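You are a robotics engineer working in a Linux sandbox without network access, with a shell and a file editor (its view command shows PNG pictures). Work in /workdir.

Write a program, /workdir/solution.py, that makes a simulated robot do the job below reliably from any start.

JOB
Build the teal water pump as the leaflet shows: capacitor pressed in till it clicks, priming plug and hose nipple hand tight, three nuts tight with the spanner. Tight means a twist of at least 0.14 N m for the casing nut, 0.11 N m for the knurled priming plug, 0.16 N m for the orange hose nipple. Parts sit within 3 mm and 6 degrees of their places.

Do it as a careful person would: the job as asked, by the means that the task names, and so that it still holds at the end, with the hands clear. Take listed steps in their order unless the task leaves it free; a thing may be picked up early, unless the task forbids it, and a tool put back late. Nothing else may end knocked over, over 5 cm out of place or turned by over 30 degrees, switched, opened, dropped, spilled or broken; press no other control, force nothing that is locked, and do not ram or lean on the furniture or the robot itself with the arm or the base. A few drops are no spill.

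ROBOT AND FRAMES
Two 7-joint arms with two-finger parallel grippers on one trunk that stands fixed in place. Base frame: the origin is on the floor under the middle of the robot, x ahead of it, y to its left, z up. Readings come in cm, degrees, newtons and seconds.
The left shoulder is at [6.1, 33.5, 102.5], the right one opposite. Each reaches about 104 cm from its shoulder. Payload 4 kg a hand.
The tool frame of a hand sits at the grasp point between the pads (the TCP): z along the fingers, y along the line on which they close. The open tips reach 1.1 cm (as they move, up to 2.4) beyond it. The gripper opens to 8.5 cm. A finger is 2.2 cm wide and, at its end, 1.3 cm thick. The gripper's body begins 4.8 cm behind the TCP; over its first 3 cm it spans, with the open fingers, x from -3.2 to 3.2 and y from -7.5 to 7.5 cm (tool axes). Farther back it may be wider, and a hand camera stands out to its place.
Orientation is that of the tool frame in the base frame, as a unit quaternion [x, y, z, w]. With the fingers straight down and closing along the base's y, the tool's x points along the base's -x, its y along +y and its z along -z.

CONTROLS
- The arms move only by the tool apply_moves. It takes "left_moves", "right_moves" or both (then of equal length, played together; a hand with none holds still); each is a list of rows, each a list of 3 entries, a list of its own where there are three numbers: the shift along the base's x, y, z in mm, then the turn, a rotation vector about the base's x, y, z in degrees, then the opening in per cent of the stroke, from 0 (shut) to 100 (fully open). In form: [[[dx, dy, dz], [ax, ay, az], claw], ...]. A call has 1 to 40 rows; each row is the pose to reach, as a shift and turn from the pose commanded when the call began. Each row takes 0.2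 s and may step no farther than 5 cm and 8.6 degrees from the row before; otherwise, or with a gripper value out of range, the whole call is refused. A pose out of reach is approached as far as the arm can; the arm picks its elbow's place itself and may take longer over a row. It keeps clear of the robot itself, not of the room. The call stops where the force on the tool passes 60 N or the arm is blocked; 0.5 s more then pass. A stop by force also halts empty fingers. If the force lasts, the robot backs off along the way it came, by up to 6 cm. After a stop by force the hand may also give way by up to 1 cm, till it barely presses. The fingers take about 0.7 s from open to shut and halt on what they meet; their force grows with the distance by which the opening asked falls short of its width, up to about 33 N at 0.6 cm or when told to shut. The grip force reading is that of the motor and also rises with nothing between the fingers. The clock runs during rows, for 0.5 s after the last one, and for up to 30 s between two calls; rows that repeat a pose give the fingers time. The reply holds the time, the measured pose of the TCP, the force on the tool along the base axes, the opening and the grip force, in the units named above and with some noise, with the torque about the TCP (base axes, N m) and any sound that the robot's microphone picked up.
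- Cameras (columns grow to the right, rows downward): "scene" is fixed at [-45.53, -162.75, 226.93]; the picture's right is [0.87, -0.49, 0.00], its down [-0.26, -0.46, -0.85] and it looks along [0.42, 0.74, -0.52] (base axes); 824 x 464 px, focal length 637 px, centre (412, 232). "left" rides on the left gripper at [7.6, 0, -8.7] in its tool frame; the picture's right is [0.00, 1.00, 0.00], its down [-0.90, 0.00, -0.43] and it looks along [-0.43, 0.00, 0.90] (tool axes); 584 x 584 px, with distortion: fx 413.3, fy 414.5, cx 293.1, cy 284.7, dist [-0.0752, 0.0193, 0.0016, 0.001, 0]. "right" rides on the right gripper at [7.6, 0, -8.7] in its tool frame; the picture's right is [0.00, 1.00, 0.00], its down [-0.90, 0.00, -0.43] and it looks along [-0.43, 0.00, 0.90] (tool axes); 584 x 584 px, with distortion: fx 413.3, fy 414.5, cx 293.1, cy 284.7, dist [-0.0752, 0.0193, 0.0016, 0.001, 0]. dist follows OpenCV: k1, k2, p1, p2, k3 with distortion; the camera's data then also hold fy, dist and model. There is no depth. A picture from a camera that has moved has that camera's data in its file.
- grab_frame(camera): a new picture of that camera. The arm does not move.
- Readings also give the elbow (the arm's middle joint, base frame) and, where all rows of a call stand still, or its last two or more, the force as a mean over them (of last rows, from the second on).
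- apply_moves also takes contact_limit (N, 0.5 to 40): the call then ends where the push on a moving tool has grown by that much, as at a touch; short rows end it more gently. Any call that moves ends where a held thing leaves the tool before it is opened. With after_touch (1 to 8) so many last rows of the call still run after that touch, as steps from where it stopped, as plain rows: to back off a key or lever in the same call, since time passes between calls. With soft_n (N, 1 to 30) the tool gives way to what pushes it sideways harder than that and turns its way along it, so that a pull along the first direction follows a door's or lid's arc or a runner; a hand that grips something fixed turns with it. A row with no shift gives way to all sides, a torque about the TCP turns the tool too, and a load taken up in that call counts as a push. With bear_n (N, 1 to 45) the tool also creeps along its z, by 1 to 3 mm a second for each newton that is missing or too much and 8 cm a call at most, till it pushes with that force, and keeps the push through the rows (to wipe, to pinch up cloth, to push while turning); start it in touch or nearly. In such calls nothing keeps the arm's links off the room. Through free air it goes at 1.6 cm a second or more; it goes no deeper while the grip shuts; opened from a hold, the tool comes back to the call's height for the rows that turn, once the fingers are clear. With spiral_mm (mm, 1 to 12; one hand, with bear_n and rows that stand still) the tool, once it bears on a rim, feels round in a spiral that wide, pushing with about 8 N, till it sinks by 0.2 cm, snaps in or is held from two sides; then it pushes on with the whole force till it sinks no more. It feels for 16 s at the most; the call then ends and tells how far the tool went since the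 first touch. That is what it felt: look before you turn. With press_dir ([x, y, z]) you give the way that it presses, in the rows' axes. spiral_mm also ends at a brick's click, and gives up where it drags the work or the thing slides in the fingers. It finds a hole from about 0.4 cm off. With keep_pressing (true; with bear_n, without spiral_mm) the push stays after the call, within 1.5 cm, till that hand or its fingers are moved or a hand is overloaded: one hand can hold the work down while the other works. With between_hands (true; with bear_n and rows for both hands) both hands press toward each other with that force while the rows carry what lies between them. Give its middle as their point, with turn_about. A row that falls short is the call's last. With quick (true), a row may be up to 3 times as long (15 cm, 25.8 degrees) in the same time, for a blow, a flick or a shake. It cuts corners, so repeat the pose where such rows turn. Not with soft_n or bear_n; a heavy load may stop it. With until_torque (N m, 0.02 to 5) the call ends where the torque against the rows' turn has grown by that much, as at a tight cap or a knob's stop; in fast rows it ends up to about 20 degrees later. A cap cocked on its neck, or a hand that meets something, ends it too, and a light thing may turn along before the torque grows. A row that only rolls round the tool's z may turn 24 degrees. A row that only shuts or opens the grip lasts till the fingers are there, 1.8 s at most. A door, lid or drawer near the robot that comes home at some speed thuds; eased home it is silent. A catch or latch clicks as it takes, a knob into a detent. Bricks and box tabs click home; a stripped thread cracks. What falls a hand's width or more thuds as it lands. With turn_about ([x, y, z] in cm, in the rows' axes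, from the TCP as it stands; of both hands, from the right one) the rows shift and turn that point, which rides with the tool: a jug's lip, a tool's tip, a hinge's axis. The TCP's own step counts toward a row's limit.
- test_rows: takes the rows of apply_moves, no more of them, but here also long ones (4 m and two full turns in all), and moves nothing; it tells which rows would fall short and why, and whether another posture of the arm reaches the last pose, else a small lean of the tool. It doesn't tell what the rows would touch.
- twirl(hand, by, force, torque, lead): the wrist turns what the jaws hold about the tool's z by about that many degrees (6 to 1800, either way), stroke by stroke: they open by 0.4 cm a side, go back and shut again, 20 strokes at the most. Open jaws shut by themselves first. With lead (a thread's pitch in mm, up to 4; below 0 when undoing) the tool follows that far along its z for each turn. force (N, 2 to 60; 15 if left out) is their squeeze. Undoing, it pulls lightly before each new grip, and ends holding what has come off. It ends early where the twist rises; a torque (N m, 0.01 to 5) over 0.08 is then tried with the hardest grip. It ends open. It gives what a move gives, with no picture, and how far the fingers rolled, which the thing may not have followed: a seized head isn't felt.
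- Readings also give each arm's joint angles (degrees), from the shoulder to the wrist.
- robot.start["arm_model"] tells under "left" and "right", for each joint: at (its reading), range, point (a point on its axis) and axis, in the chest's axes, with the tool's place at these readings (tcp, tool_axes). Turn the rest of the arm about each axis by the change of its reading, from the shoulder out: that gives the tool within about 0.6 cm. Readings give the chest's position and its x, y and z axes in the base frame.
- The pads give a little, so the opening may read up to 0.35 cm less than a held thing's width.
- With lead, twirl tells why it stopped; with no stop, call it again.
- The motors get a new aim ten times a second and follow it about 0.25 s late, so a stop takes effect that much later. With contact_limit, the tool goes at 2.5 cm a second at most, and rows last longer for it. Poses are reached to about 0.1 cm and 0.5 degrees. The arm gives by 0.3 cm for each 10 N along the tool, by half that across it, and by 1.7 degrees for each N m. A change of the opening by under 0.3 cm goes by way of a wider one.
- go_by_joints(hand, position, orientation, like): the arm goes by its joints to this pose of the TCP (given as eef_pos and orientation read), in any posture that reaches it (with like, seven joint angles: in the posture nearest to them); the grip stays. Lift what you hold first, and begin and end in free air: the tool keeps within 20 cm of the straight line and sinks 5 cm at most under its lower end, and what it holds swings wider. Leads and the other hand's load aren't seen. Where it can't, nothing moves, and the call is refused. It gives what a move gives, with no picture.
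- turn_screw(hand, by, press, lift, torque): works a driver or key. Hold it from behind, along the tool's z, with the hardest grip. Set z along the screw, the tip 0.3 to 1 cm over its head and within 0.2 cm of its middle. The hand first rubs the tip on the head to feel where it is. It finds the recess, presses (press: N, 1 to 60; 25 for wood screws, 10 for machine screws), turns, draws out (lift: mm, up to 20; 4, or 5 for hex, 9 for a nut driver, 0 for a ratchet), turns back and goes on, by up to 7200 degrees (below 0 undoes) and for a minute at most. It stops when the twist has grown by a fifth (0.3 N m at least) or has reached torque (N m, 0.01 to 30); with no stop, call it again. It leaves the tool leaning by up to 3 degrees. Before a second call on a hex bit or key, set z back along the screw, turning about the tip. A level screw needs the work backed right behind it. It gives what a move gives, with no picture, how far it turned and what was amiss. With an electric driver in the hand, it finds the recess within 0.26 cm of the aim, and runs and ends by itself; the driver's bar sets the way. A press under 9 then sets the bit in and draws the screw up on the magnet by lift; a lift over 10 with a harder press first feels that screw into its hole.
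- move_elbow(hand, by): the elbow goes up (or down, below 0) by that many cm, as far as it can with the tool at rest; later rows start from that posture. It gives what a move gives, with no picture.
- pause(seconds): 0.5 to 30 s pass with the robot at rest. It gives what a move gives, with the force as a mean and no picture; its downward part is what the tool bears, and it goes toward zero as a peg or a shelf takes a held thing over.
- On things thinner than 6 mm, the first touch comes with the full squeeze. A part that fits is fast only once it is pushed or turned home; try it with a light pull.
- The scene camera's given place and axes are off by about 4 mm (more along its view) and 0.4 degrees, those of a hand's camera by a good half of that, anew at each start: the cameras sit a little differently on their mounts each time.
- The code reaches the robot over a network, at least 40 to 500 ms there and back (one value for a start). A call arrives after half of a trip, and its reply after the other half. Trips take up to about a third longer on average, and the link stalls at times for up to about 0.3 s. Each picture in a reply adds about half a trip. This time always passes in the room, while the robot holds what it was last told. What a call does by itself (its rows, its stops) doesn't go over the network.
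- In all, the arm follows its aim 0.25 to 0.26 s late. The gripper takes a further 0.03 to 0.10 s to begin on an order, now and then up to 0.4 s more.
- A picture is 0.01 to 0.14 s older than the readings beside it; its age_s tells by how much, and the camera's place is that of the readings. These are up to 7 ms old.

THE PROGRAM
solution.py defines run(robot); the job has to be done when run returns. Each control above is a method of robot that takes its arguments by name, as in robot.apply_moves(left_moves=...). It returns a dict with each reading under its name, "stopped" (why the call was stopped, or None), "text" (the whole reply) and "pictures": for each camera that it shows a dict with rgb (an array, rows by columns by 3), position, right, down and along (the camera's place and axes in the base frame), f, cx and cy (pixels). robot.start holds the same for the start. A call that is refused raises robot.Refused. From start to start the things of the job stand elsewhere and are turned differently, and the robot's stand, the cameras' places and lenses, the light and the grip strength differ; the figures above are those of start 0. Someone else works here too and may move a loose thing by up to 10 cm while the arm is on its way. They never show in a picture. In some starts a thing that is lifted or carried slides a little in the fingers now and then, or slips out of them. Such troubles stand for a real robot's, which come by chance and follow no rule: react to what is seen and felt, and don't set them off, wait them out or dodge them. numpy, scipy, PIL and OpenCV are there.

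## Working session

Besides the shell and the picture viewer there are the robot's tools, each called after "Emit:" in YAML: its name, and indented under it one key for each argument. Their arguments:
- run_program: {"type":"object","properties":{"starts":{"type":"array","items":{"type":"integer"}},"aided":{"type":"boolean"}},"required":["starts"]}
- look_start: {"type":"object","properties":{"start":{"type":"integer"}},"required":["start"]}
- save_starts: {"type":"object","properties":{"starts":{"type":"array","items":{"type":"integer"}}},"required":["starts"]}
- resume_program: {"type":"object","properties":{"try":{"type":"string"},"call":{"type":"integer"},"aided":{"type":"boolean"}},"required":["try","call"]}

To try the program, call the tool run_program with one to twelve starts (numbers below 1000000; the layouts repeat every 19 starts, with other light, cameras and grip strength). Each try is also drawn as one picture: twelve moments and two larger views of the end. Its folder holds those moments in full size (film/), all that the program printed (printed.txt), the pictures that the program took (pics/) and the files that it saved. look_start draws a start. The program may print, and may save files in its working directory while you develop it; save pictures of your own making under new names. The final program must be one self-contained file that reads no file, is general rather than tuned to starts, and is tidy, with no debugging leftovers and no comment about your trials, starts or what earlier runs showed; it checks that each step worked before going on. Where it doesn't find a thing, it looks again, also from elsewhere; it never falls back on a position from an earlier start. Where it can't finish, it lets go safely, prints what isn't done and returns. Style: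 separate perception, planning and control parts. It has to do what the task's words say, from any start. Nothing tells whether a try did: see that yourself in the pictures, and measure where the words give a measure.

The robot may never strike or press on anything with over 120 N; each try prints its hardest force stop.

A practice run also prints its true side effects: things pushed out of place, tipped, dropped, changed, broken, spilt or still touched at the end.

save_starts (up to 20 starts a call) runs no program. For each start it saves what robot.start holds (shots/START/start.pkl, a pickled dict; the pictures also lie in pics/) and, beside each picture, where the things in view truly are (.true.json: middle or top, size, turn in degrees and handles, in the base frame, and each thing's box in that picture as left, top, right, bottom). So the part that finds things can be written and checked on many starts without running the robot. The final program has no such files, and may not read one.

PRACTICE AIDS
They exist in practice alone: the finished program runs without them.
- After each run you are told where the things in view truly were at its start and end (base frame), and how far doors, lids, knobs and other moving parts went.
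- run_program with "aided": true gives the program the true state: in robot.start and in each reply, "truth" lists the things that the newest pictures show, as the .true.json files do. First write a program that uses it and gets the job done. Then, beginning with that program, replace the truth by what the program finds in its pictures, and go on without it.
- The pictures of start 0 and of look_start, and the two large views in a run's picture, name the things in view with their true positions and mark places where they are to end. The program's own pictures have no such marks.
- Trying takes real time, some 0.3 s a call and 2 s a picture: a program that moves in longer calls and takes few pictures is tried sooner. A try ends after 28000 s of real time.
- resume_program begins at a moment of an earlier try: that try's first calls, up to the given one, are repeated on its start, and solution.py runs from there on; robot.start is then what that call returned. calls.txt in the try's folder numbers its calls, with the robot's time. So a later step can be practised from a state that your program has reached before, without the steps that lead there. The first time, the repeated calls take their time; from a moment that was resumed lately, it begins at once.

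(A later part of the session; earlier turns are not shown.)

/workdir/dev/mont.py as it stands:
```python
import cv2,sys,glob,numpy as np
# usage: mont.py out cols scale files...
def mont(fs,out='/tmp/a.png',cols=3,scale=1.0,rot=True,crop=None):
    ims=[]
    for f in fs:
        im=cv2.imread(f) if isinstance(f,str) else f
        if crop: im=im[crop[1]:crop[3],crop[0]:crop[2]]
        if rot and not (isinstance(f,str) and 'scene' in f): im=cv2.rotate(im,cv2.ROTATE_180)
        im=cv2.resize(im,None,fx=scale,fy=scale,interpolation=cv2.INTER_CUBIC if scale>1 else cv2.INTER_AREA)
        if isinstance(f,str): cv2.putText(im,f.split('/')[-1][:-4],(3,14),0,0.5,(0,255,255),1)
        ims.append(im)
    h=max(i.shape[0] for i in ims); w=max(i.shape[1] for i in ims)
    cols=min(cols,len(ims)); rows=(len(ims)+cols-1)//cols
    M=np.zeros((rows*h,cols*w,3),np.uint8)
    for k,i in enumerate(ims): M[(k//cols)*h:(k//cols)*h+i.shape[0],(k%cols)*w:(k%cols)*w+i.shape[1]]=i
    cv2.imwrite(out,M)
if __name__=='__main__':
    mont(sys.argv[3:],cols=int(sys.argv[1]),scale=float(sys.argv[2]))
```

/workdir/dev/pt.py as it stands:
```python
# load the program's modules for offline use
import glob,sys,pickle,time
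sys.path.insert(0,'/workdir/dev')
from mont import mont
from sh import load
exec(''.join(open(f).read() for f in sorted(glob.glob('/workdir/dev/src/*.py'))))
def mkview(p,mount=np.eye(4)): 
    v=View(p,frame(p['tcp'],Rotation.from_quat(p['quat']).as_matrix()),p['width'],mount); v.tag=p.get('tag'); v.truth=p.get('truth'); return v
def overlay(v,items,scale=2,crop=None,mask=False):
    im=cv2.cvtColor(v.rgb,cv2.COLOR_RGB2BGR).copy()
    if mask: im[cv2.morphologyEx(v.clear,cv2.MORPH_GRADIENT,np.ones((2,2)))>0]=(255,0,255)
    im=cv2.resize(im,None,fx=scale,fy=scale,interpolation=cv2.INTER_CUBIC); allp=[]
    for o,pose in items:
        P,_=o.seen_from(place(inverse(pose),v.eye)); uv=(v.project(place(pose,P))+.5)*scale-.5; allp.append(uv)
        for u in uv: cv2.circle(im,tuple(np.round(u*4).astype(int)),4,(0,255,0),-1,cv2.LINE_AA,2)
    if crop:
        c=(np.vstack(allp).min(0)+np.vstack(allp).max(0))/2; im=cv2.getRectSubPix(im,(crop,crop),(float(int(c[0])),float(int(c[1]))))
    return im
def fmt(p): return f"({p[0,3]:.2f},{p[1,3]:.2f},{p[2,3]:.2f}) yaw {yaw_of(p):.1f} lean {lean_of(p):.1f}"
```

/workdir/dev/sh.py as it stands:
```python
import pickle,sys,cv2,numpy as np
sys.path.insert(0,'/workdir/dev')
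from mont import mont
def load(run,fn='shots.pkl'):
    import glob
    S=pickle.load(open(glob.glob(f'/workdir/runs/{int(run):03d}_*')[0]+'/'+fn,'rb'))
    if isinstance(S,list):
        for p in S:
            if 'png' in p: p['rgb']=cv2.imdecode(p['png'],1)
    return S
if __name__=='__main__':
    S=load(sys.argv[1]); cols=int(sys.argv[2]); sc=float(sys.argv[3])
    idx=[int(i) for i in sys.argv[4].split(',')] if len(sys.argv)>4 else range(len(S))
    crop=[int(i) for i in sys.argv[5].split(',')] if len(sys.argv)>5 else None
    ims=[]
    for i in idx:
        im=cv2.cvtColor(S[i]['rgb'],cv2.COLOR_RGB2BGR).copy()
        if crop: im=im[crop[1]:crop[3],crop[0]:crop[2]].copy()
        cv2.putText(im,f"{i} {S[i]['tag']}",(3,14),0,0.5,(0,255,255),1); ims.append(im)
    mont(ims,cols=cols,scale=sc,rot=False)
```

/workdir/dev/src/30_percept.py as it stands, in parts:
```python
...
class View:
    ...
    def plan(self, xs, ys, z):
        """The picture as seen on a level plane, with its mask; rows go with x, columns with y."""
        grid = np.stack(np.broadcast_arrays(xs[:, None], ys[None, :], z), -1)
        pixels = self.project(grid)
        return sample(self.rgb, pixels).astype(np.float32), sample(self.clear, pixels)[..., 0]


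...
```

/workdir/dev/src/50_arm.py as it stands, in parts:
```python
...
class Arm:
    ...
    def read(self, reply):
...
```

```bash
cd /workdir; cat runs/*/log.txt | grep '^#' | sed -E 's/.* (e-?[0-9]+|q3,4=[-0-9,]+) //' | grep -v '^#' | sed -E 's/[0-9.]+/N/g' | sort | uniq -c | sort -rn | head -30; sed -n 1,40p runs/018_start0/log.txt | cut -c1-230 | grep -v '   T'; grep -l -i 'reach' runs/*/printed.txt; grep -h -i 'reach\|short' runs/00[2-7]*/printed.txt | head
```

```text
    690 
     18 stopped in row N (left hand): the force on the tool changed by as much as was asked; the commanded pose now lies on the row's line,as far along as the tool got
     10 fingers rolled: N | strokes: N | stopped: the twist at the wrist rose to the torque asked for
      5 stopped in row N (left hand): the torque grew by the amount asked; the commanded pose is now the measured one
      2 fingers rolled: N | strokes: N
      1 the left upper arm leant on something,up to N N | stopped in row N (left hand): the arm was blocked (upper arm on something outside); the commanded pose is now the measured one
      1 stopped in row N (left hand): the held thing left the tool; the commanded pose is now the measured one
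      1 heard: snap | stopped in row N (left hand): the force on the tool changed by as much as was asked; the commanded pose now lies on the row's line,as far along as the tool got
#364 apply [40] [0.0,0.0,-1.1] r0.0 c11 {'quick': True} t559.1 R51 -> [73.3,42.51,90.84] y102.2 l0.2 F[-0.7,0.3,1.9] T[-0.03,0.0,0.01] w1.28 g17.0 q3,4=22,32 e35 
#365 pause  {'seconds': 0.5} t560.1 R53 -> [73.3,42.51,90.84] y102.2 l0.2 F[-0.3,0.2,1.9] T[-0.04,-0.06,-0.02] w1.28 g16.8 q3,4=22,32 e35 
#366 picture 0
#367 apply [36] [0.0,0.0,-0.8] r0.0 c11 {'quick': True} t572.2 R76 -> [73.35,42.46,90.71] y102.3 l0.1 F[-0.8,0.2,0.4] T[0.01,0.0,0.02] w1.28 g17.2 q3,4=21,34 e35 
#368 pause  {'seconds': 0.5} t573.2 R78 -> [73.35,42.46,90.71] y102.3 l0.1 F[0.4,0.2,0.7] T[0.0,0.02,0.01] w1.28 g16.7 q3,4=21,34 e35 
#369 picture 1
#370 apply [32] [0.0,0.0,-0.8] r0.0 c11 {'quick': True} t584.3 R98 -> [73.34,42.5,90.66] y102.3 l0.1 F[-0.2,0.6,0.9] T[0.03,0.04,0.0] w1.28 g19.2 q3,4=20,33 e36 
#371 pause  {'seconds': 0.5} t585.4 R100 -> [73.34,42.5,90.66] y102.3 l0.1 F[0.1,-0.6,-0.1] T[0.01,0.01,0.01] w1.28 g18.8 q3,4=20,33 e36 
#372 picture 2
#373 apply [40] [0.0,0.0,-0.8] r0.0 c11 {'quick': True} t598.0 R122 -> [73.35,42.43,90.73] y102.2 l0.2 F[2.3,-1.4,2.5] T[0.0,-0.05,0.0] w1.28 g17.5 q3,4=22,34 e35 
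#374 pause  {'seconds': 0.5} t599.0 R124 -> [73.34,42.43,90.73] y102.2 l0.4 F[3.3,-1.6,1.9] T[0.0,-0.07,-0.01] w1.28 g17.3 q3,4=22,34 e35 
#375 picture 3
#376 apply [40] [0.0,0.0,-0.8] r0.0 c11 {'quick': True} t611.6 R147 -> [73.34,42.46,90.57] y102.1 l0.2 F[0.1,-1.4,2.6] T[-0.05,0.02,0.02] w1.28 g17.2 q3,4=21,33 e36 
#377 pause  {'seconds': 0.5} t612.6 R149 -> [73.34,42.46,90.57] y102.1 l0.2 F[-0.4,0.0,2.9] T[-0.02,-0.02,0.05] w1.28 g17.8 q3,4=21,33 e36 
#378 picture 4
#379 apply [40] [0.0,0.0,-0.8] r0.0 c11 {'quick': True} t625.2 R171 -> [73.32,42.53,90.51] y102.1 l0.2 F[-0.1,0.5,2.3] T[-0.06,-0.01,-0.04] w1.28 g17.0 q3,4=21,34 e35 
#380 pause  {'seconds': 0.5} t626.4 R174 -> [73.32,42.53,90.51] y102.1 l0.2 F[0.1,0.5,1.6] T[-0.04,0.0,-0.02] w1.28 g17.4 q3,4=21,34 e35 
#381 picture 5
CHECKPOINT nut24 call 381 t626.4 real 176
#382 apply [8] [6.3,-2.5,-0.2] r60.0 c11 {'until_torque': 0.06,'turn_about': [0.0,0.0,0.0]} t628.7 R181 -> [73.96,42.29,90.47] y41.9 l0.3 F[-0.9,0.2,3.2] T[0.01,0.0,-0.01] w1.28 g17.2 q3,4=12,30 e37 
twist -0.005 None
#383 apply [6] [-6.3,2.5,0.0] r60.0 c11 {'quick': True} t631.2 R186 -> [73.34,42.5,90.32] y102.2 l0.2 F[-0.7,0.0,0.1] T[-0.01,0.0,0.02] w1.31 g17.2 q3,4=46,34 e32 
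#384 apply [8] [6.3,-2.5,-0.2] r60.0 c11 {'until_torque': 0.06,'turn_about': [0.0,0.0,0.0]} t633.4 R194 -> [73.97,42.3,90.34] y42.1 l0.3 F[0.4,0.3,-0.9] T[0.07,-0.03,0.01] w1.27 g17.0 q3,4=40,31 e33 
twist 0.01 None
#385 apply [6] [-6.3,2.5,0.0] r60.0 c11 {'quick': True} t637.3 R201 -> [73.33,42.5,90.25] y102.3 l0.2 F[-0.6,-0.4,-1.0] T[0.02,0.0,0.02] w1.27 g16.9 q3,4=48,35 e31 
#386 apply [8] [6.3,-2.5,-0.2] r60.0 c11 {'until_torque': 0.06,'turn_about': [0.0,0.0,0.0]} t639.5 R208 -> [73.96,42.27,90.25] y42.2 l0.3 F[-1.8,-1.2,0.4] T[0.01,-0.01,-0.03] w1.27 g16.4 q3,4=40,30 e33 
twist -0.028 None
#387 apply [6] [-6.3,2.5,0.0] r60.0 c11 {'quick': True} t642.2 R213 -> [73.33,42.42,90.41] y102.0 l0.4 F[2.6,0.9,-0.5] T[-0.03,-0.08,-0.01] w1.27 g17.2 q3,4=51,35 e31 
#388 apply [8] [6.3,-2.5,-0.2] r60.0 c11 {'until_torque': 0.06,'turn_about': [0.0,0.0,0.0]} t645.2 R222 -> [73.9,42.24,90.4] y42.1 l0.3 F[-2.0,-1.5,1.7] T[-0.08,0.01,0.0] w1.27 g17.3 q3,4=44,31 e32 
twist 0.001 None
#389 apply [6] [-6.3,2.5,0.0] r60.0 c11 {'quick': True} t648.0 R227 -> [73.31,42.57,90.36] y102.1 l0.1 F[0.5,0.2,-0.4] T[-0.04,0.01,-0.01] w1.27 g17.1 q3,4=52,34 e31 
#390 apply [8] [6.3,-2.5,-0.2] r60.0 c11 {'until_torque': 0.06,'turn_about': [0.0,0.0,0.0]} t650.2 R235 -> [73.98,42.35,90.32] y41.9 l0.1 F[1.1,0.9,2.0] T[0.03,-0.02,-0.01] w1.27 g17.5 q3,4=46,31 e32 
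twist -0.011 None
#391 apply [6] [-6.3,2.5,0.0] r60.0 c11 {'quick': True} t653.0 R240 -> [73.33,42.45,90.4] y102.3 l0.2 F[4.1,-0.7,1.7] T[-0.01,-0.05,-0.01] w1.27 g16.7 q3,4=53,35 e31 
runs/015_start0/printed.txt
```

```bash
cd /workdir; cat > /tmp/t.py <<'E'
exec(open('/workdir/dev/pt.py').read())
def ld(d):
    S=pickle.load(open(d+'/shots.pkl','rb'))
    for p in S: p['rgb']=cv2.imdecode(p['png'],1)
    return S
ims=[]
for n in (2,4):
    d=f'/workdir/runs/023_start{n}'; S=ld(d); m=pickle.load(open(d+'/ck_survey.pkl','rb'))['mount']
    for k in (0,1):
        v=mkview(S[k],m); xs=np.arange(40,95,0.1); ys=np.arange(20,75,0.1)
        im,_=v.plan(xs,ys,74.0); im=cv2.cvtColor(im.astype(np.uint8),cv2.COLOR_RGB2BGR).copy()
        for y in range(50,75,5): cv2.line(im,(int((y-20)*10),0),(int((y-20)*10),15),(0,0,255)); cv2.putText(im,str(y),(int((y-20)*10)-8,28),0,0.4,(0,0,255))
        for x in range(40,95,10): cv2.putText(im,str(x),(0,int((x-40)*10)+5),0,0.4,(0,0,255))
        ims.append(im)
mont(ims,cols=2,rot=False)
E
python3 /tmp/t.py
```

```text
(no output)
```

View /tmp/a.png

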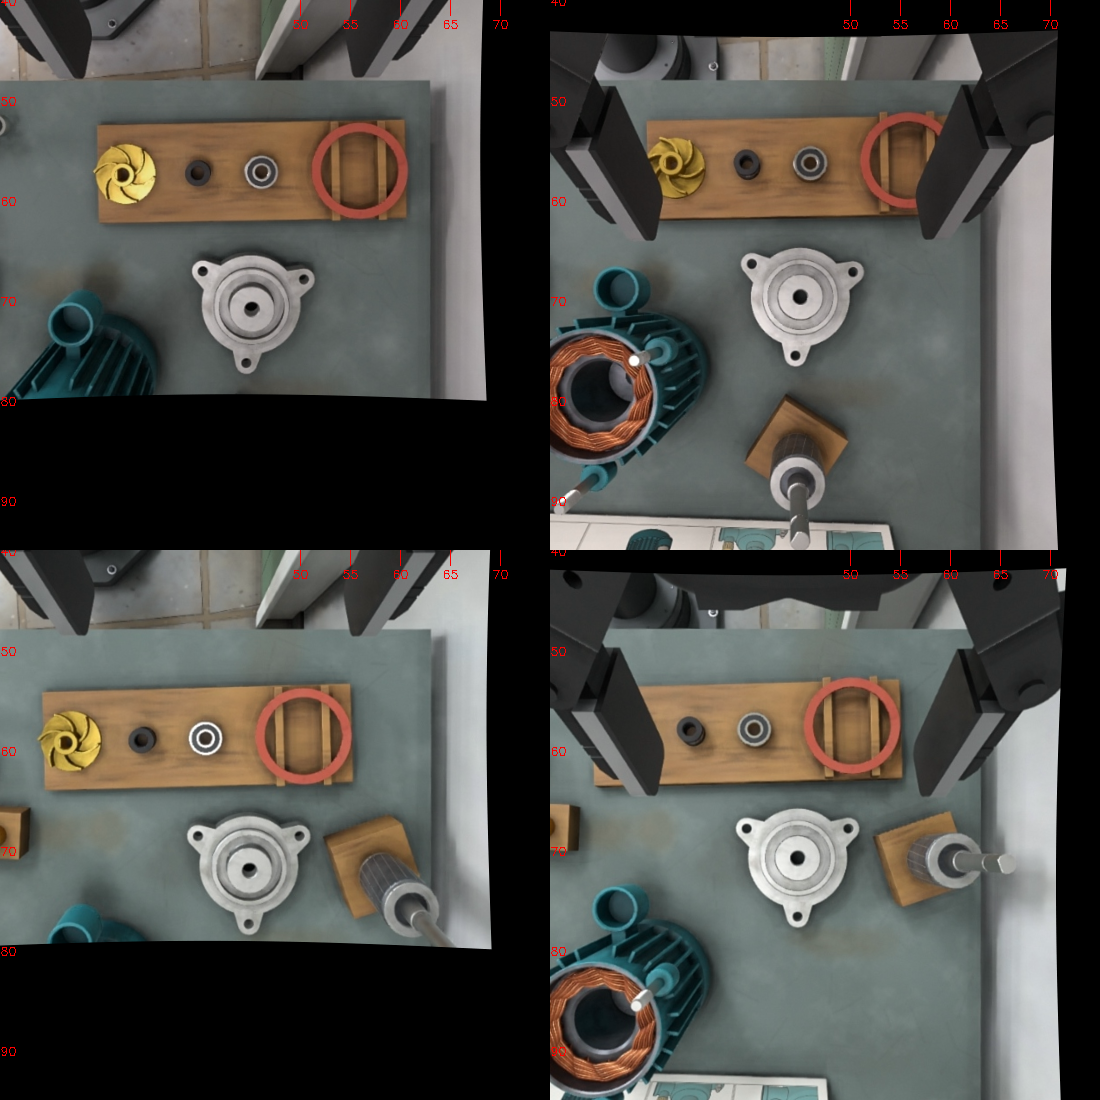

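```bash
cd /workdir; cat > /tmp/t.py <<'E'
exec(open('/workdir/dev/pt.py').read())
S=load(8); print([(i,p['tag']) for i,p in enumerate(S)])
ims=[cv2.cvtColor(S[i]['rgb'],cv2.COLOR_RGB2BGR) for i in (6,7,8)]
S=load(13); print([(i,p['tag']) for i,p in enumerate(S)])
ims+=[cv2.resize(cv2.cvtColor(S[i]['rgb'],cv2.COLOR_RGB2BGR)[y:y+292,146:438],None,fx=2,fy=2,interpolation=cv2.INTER_CUBIC) for i,y in ((2,130),(3,220))]
S=load(12); ims+=[cv2.resize(cv2.cvtColor(S[-2]['rgb'],cv2.COLOR_RGB2BGR)[146:438,146:438],None,fx=2,fy=2,interpolation=cv2.INTER_CUBIC)]
mont(ims,cols=3,rot=False,scale=0.8)
E
python3 /tmp/t.py
```

```text
[(0, '30'), (1, '37'), (2, '43'), (3, '51'), (4, '56'), (5, '58'), (6, '70'), (7, '75'), (8, '83'), (9, '88'), (10, '90'), (11, '96')]
[(0, '246'), (1, '249'), (2, '255'), (3, '265'), (4, '270'), (5, '276'), (6, '285'), (7, '291'), (8, '298'), (9, '302'), (10, '309'), (11, '316')]
```

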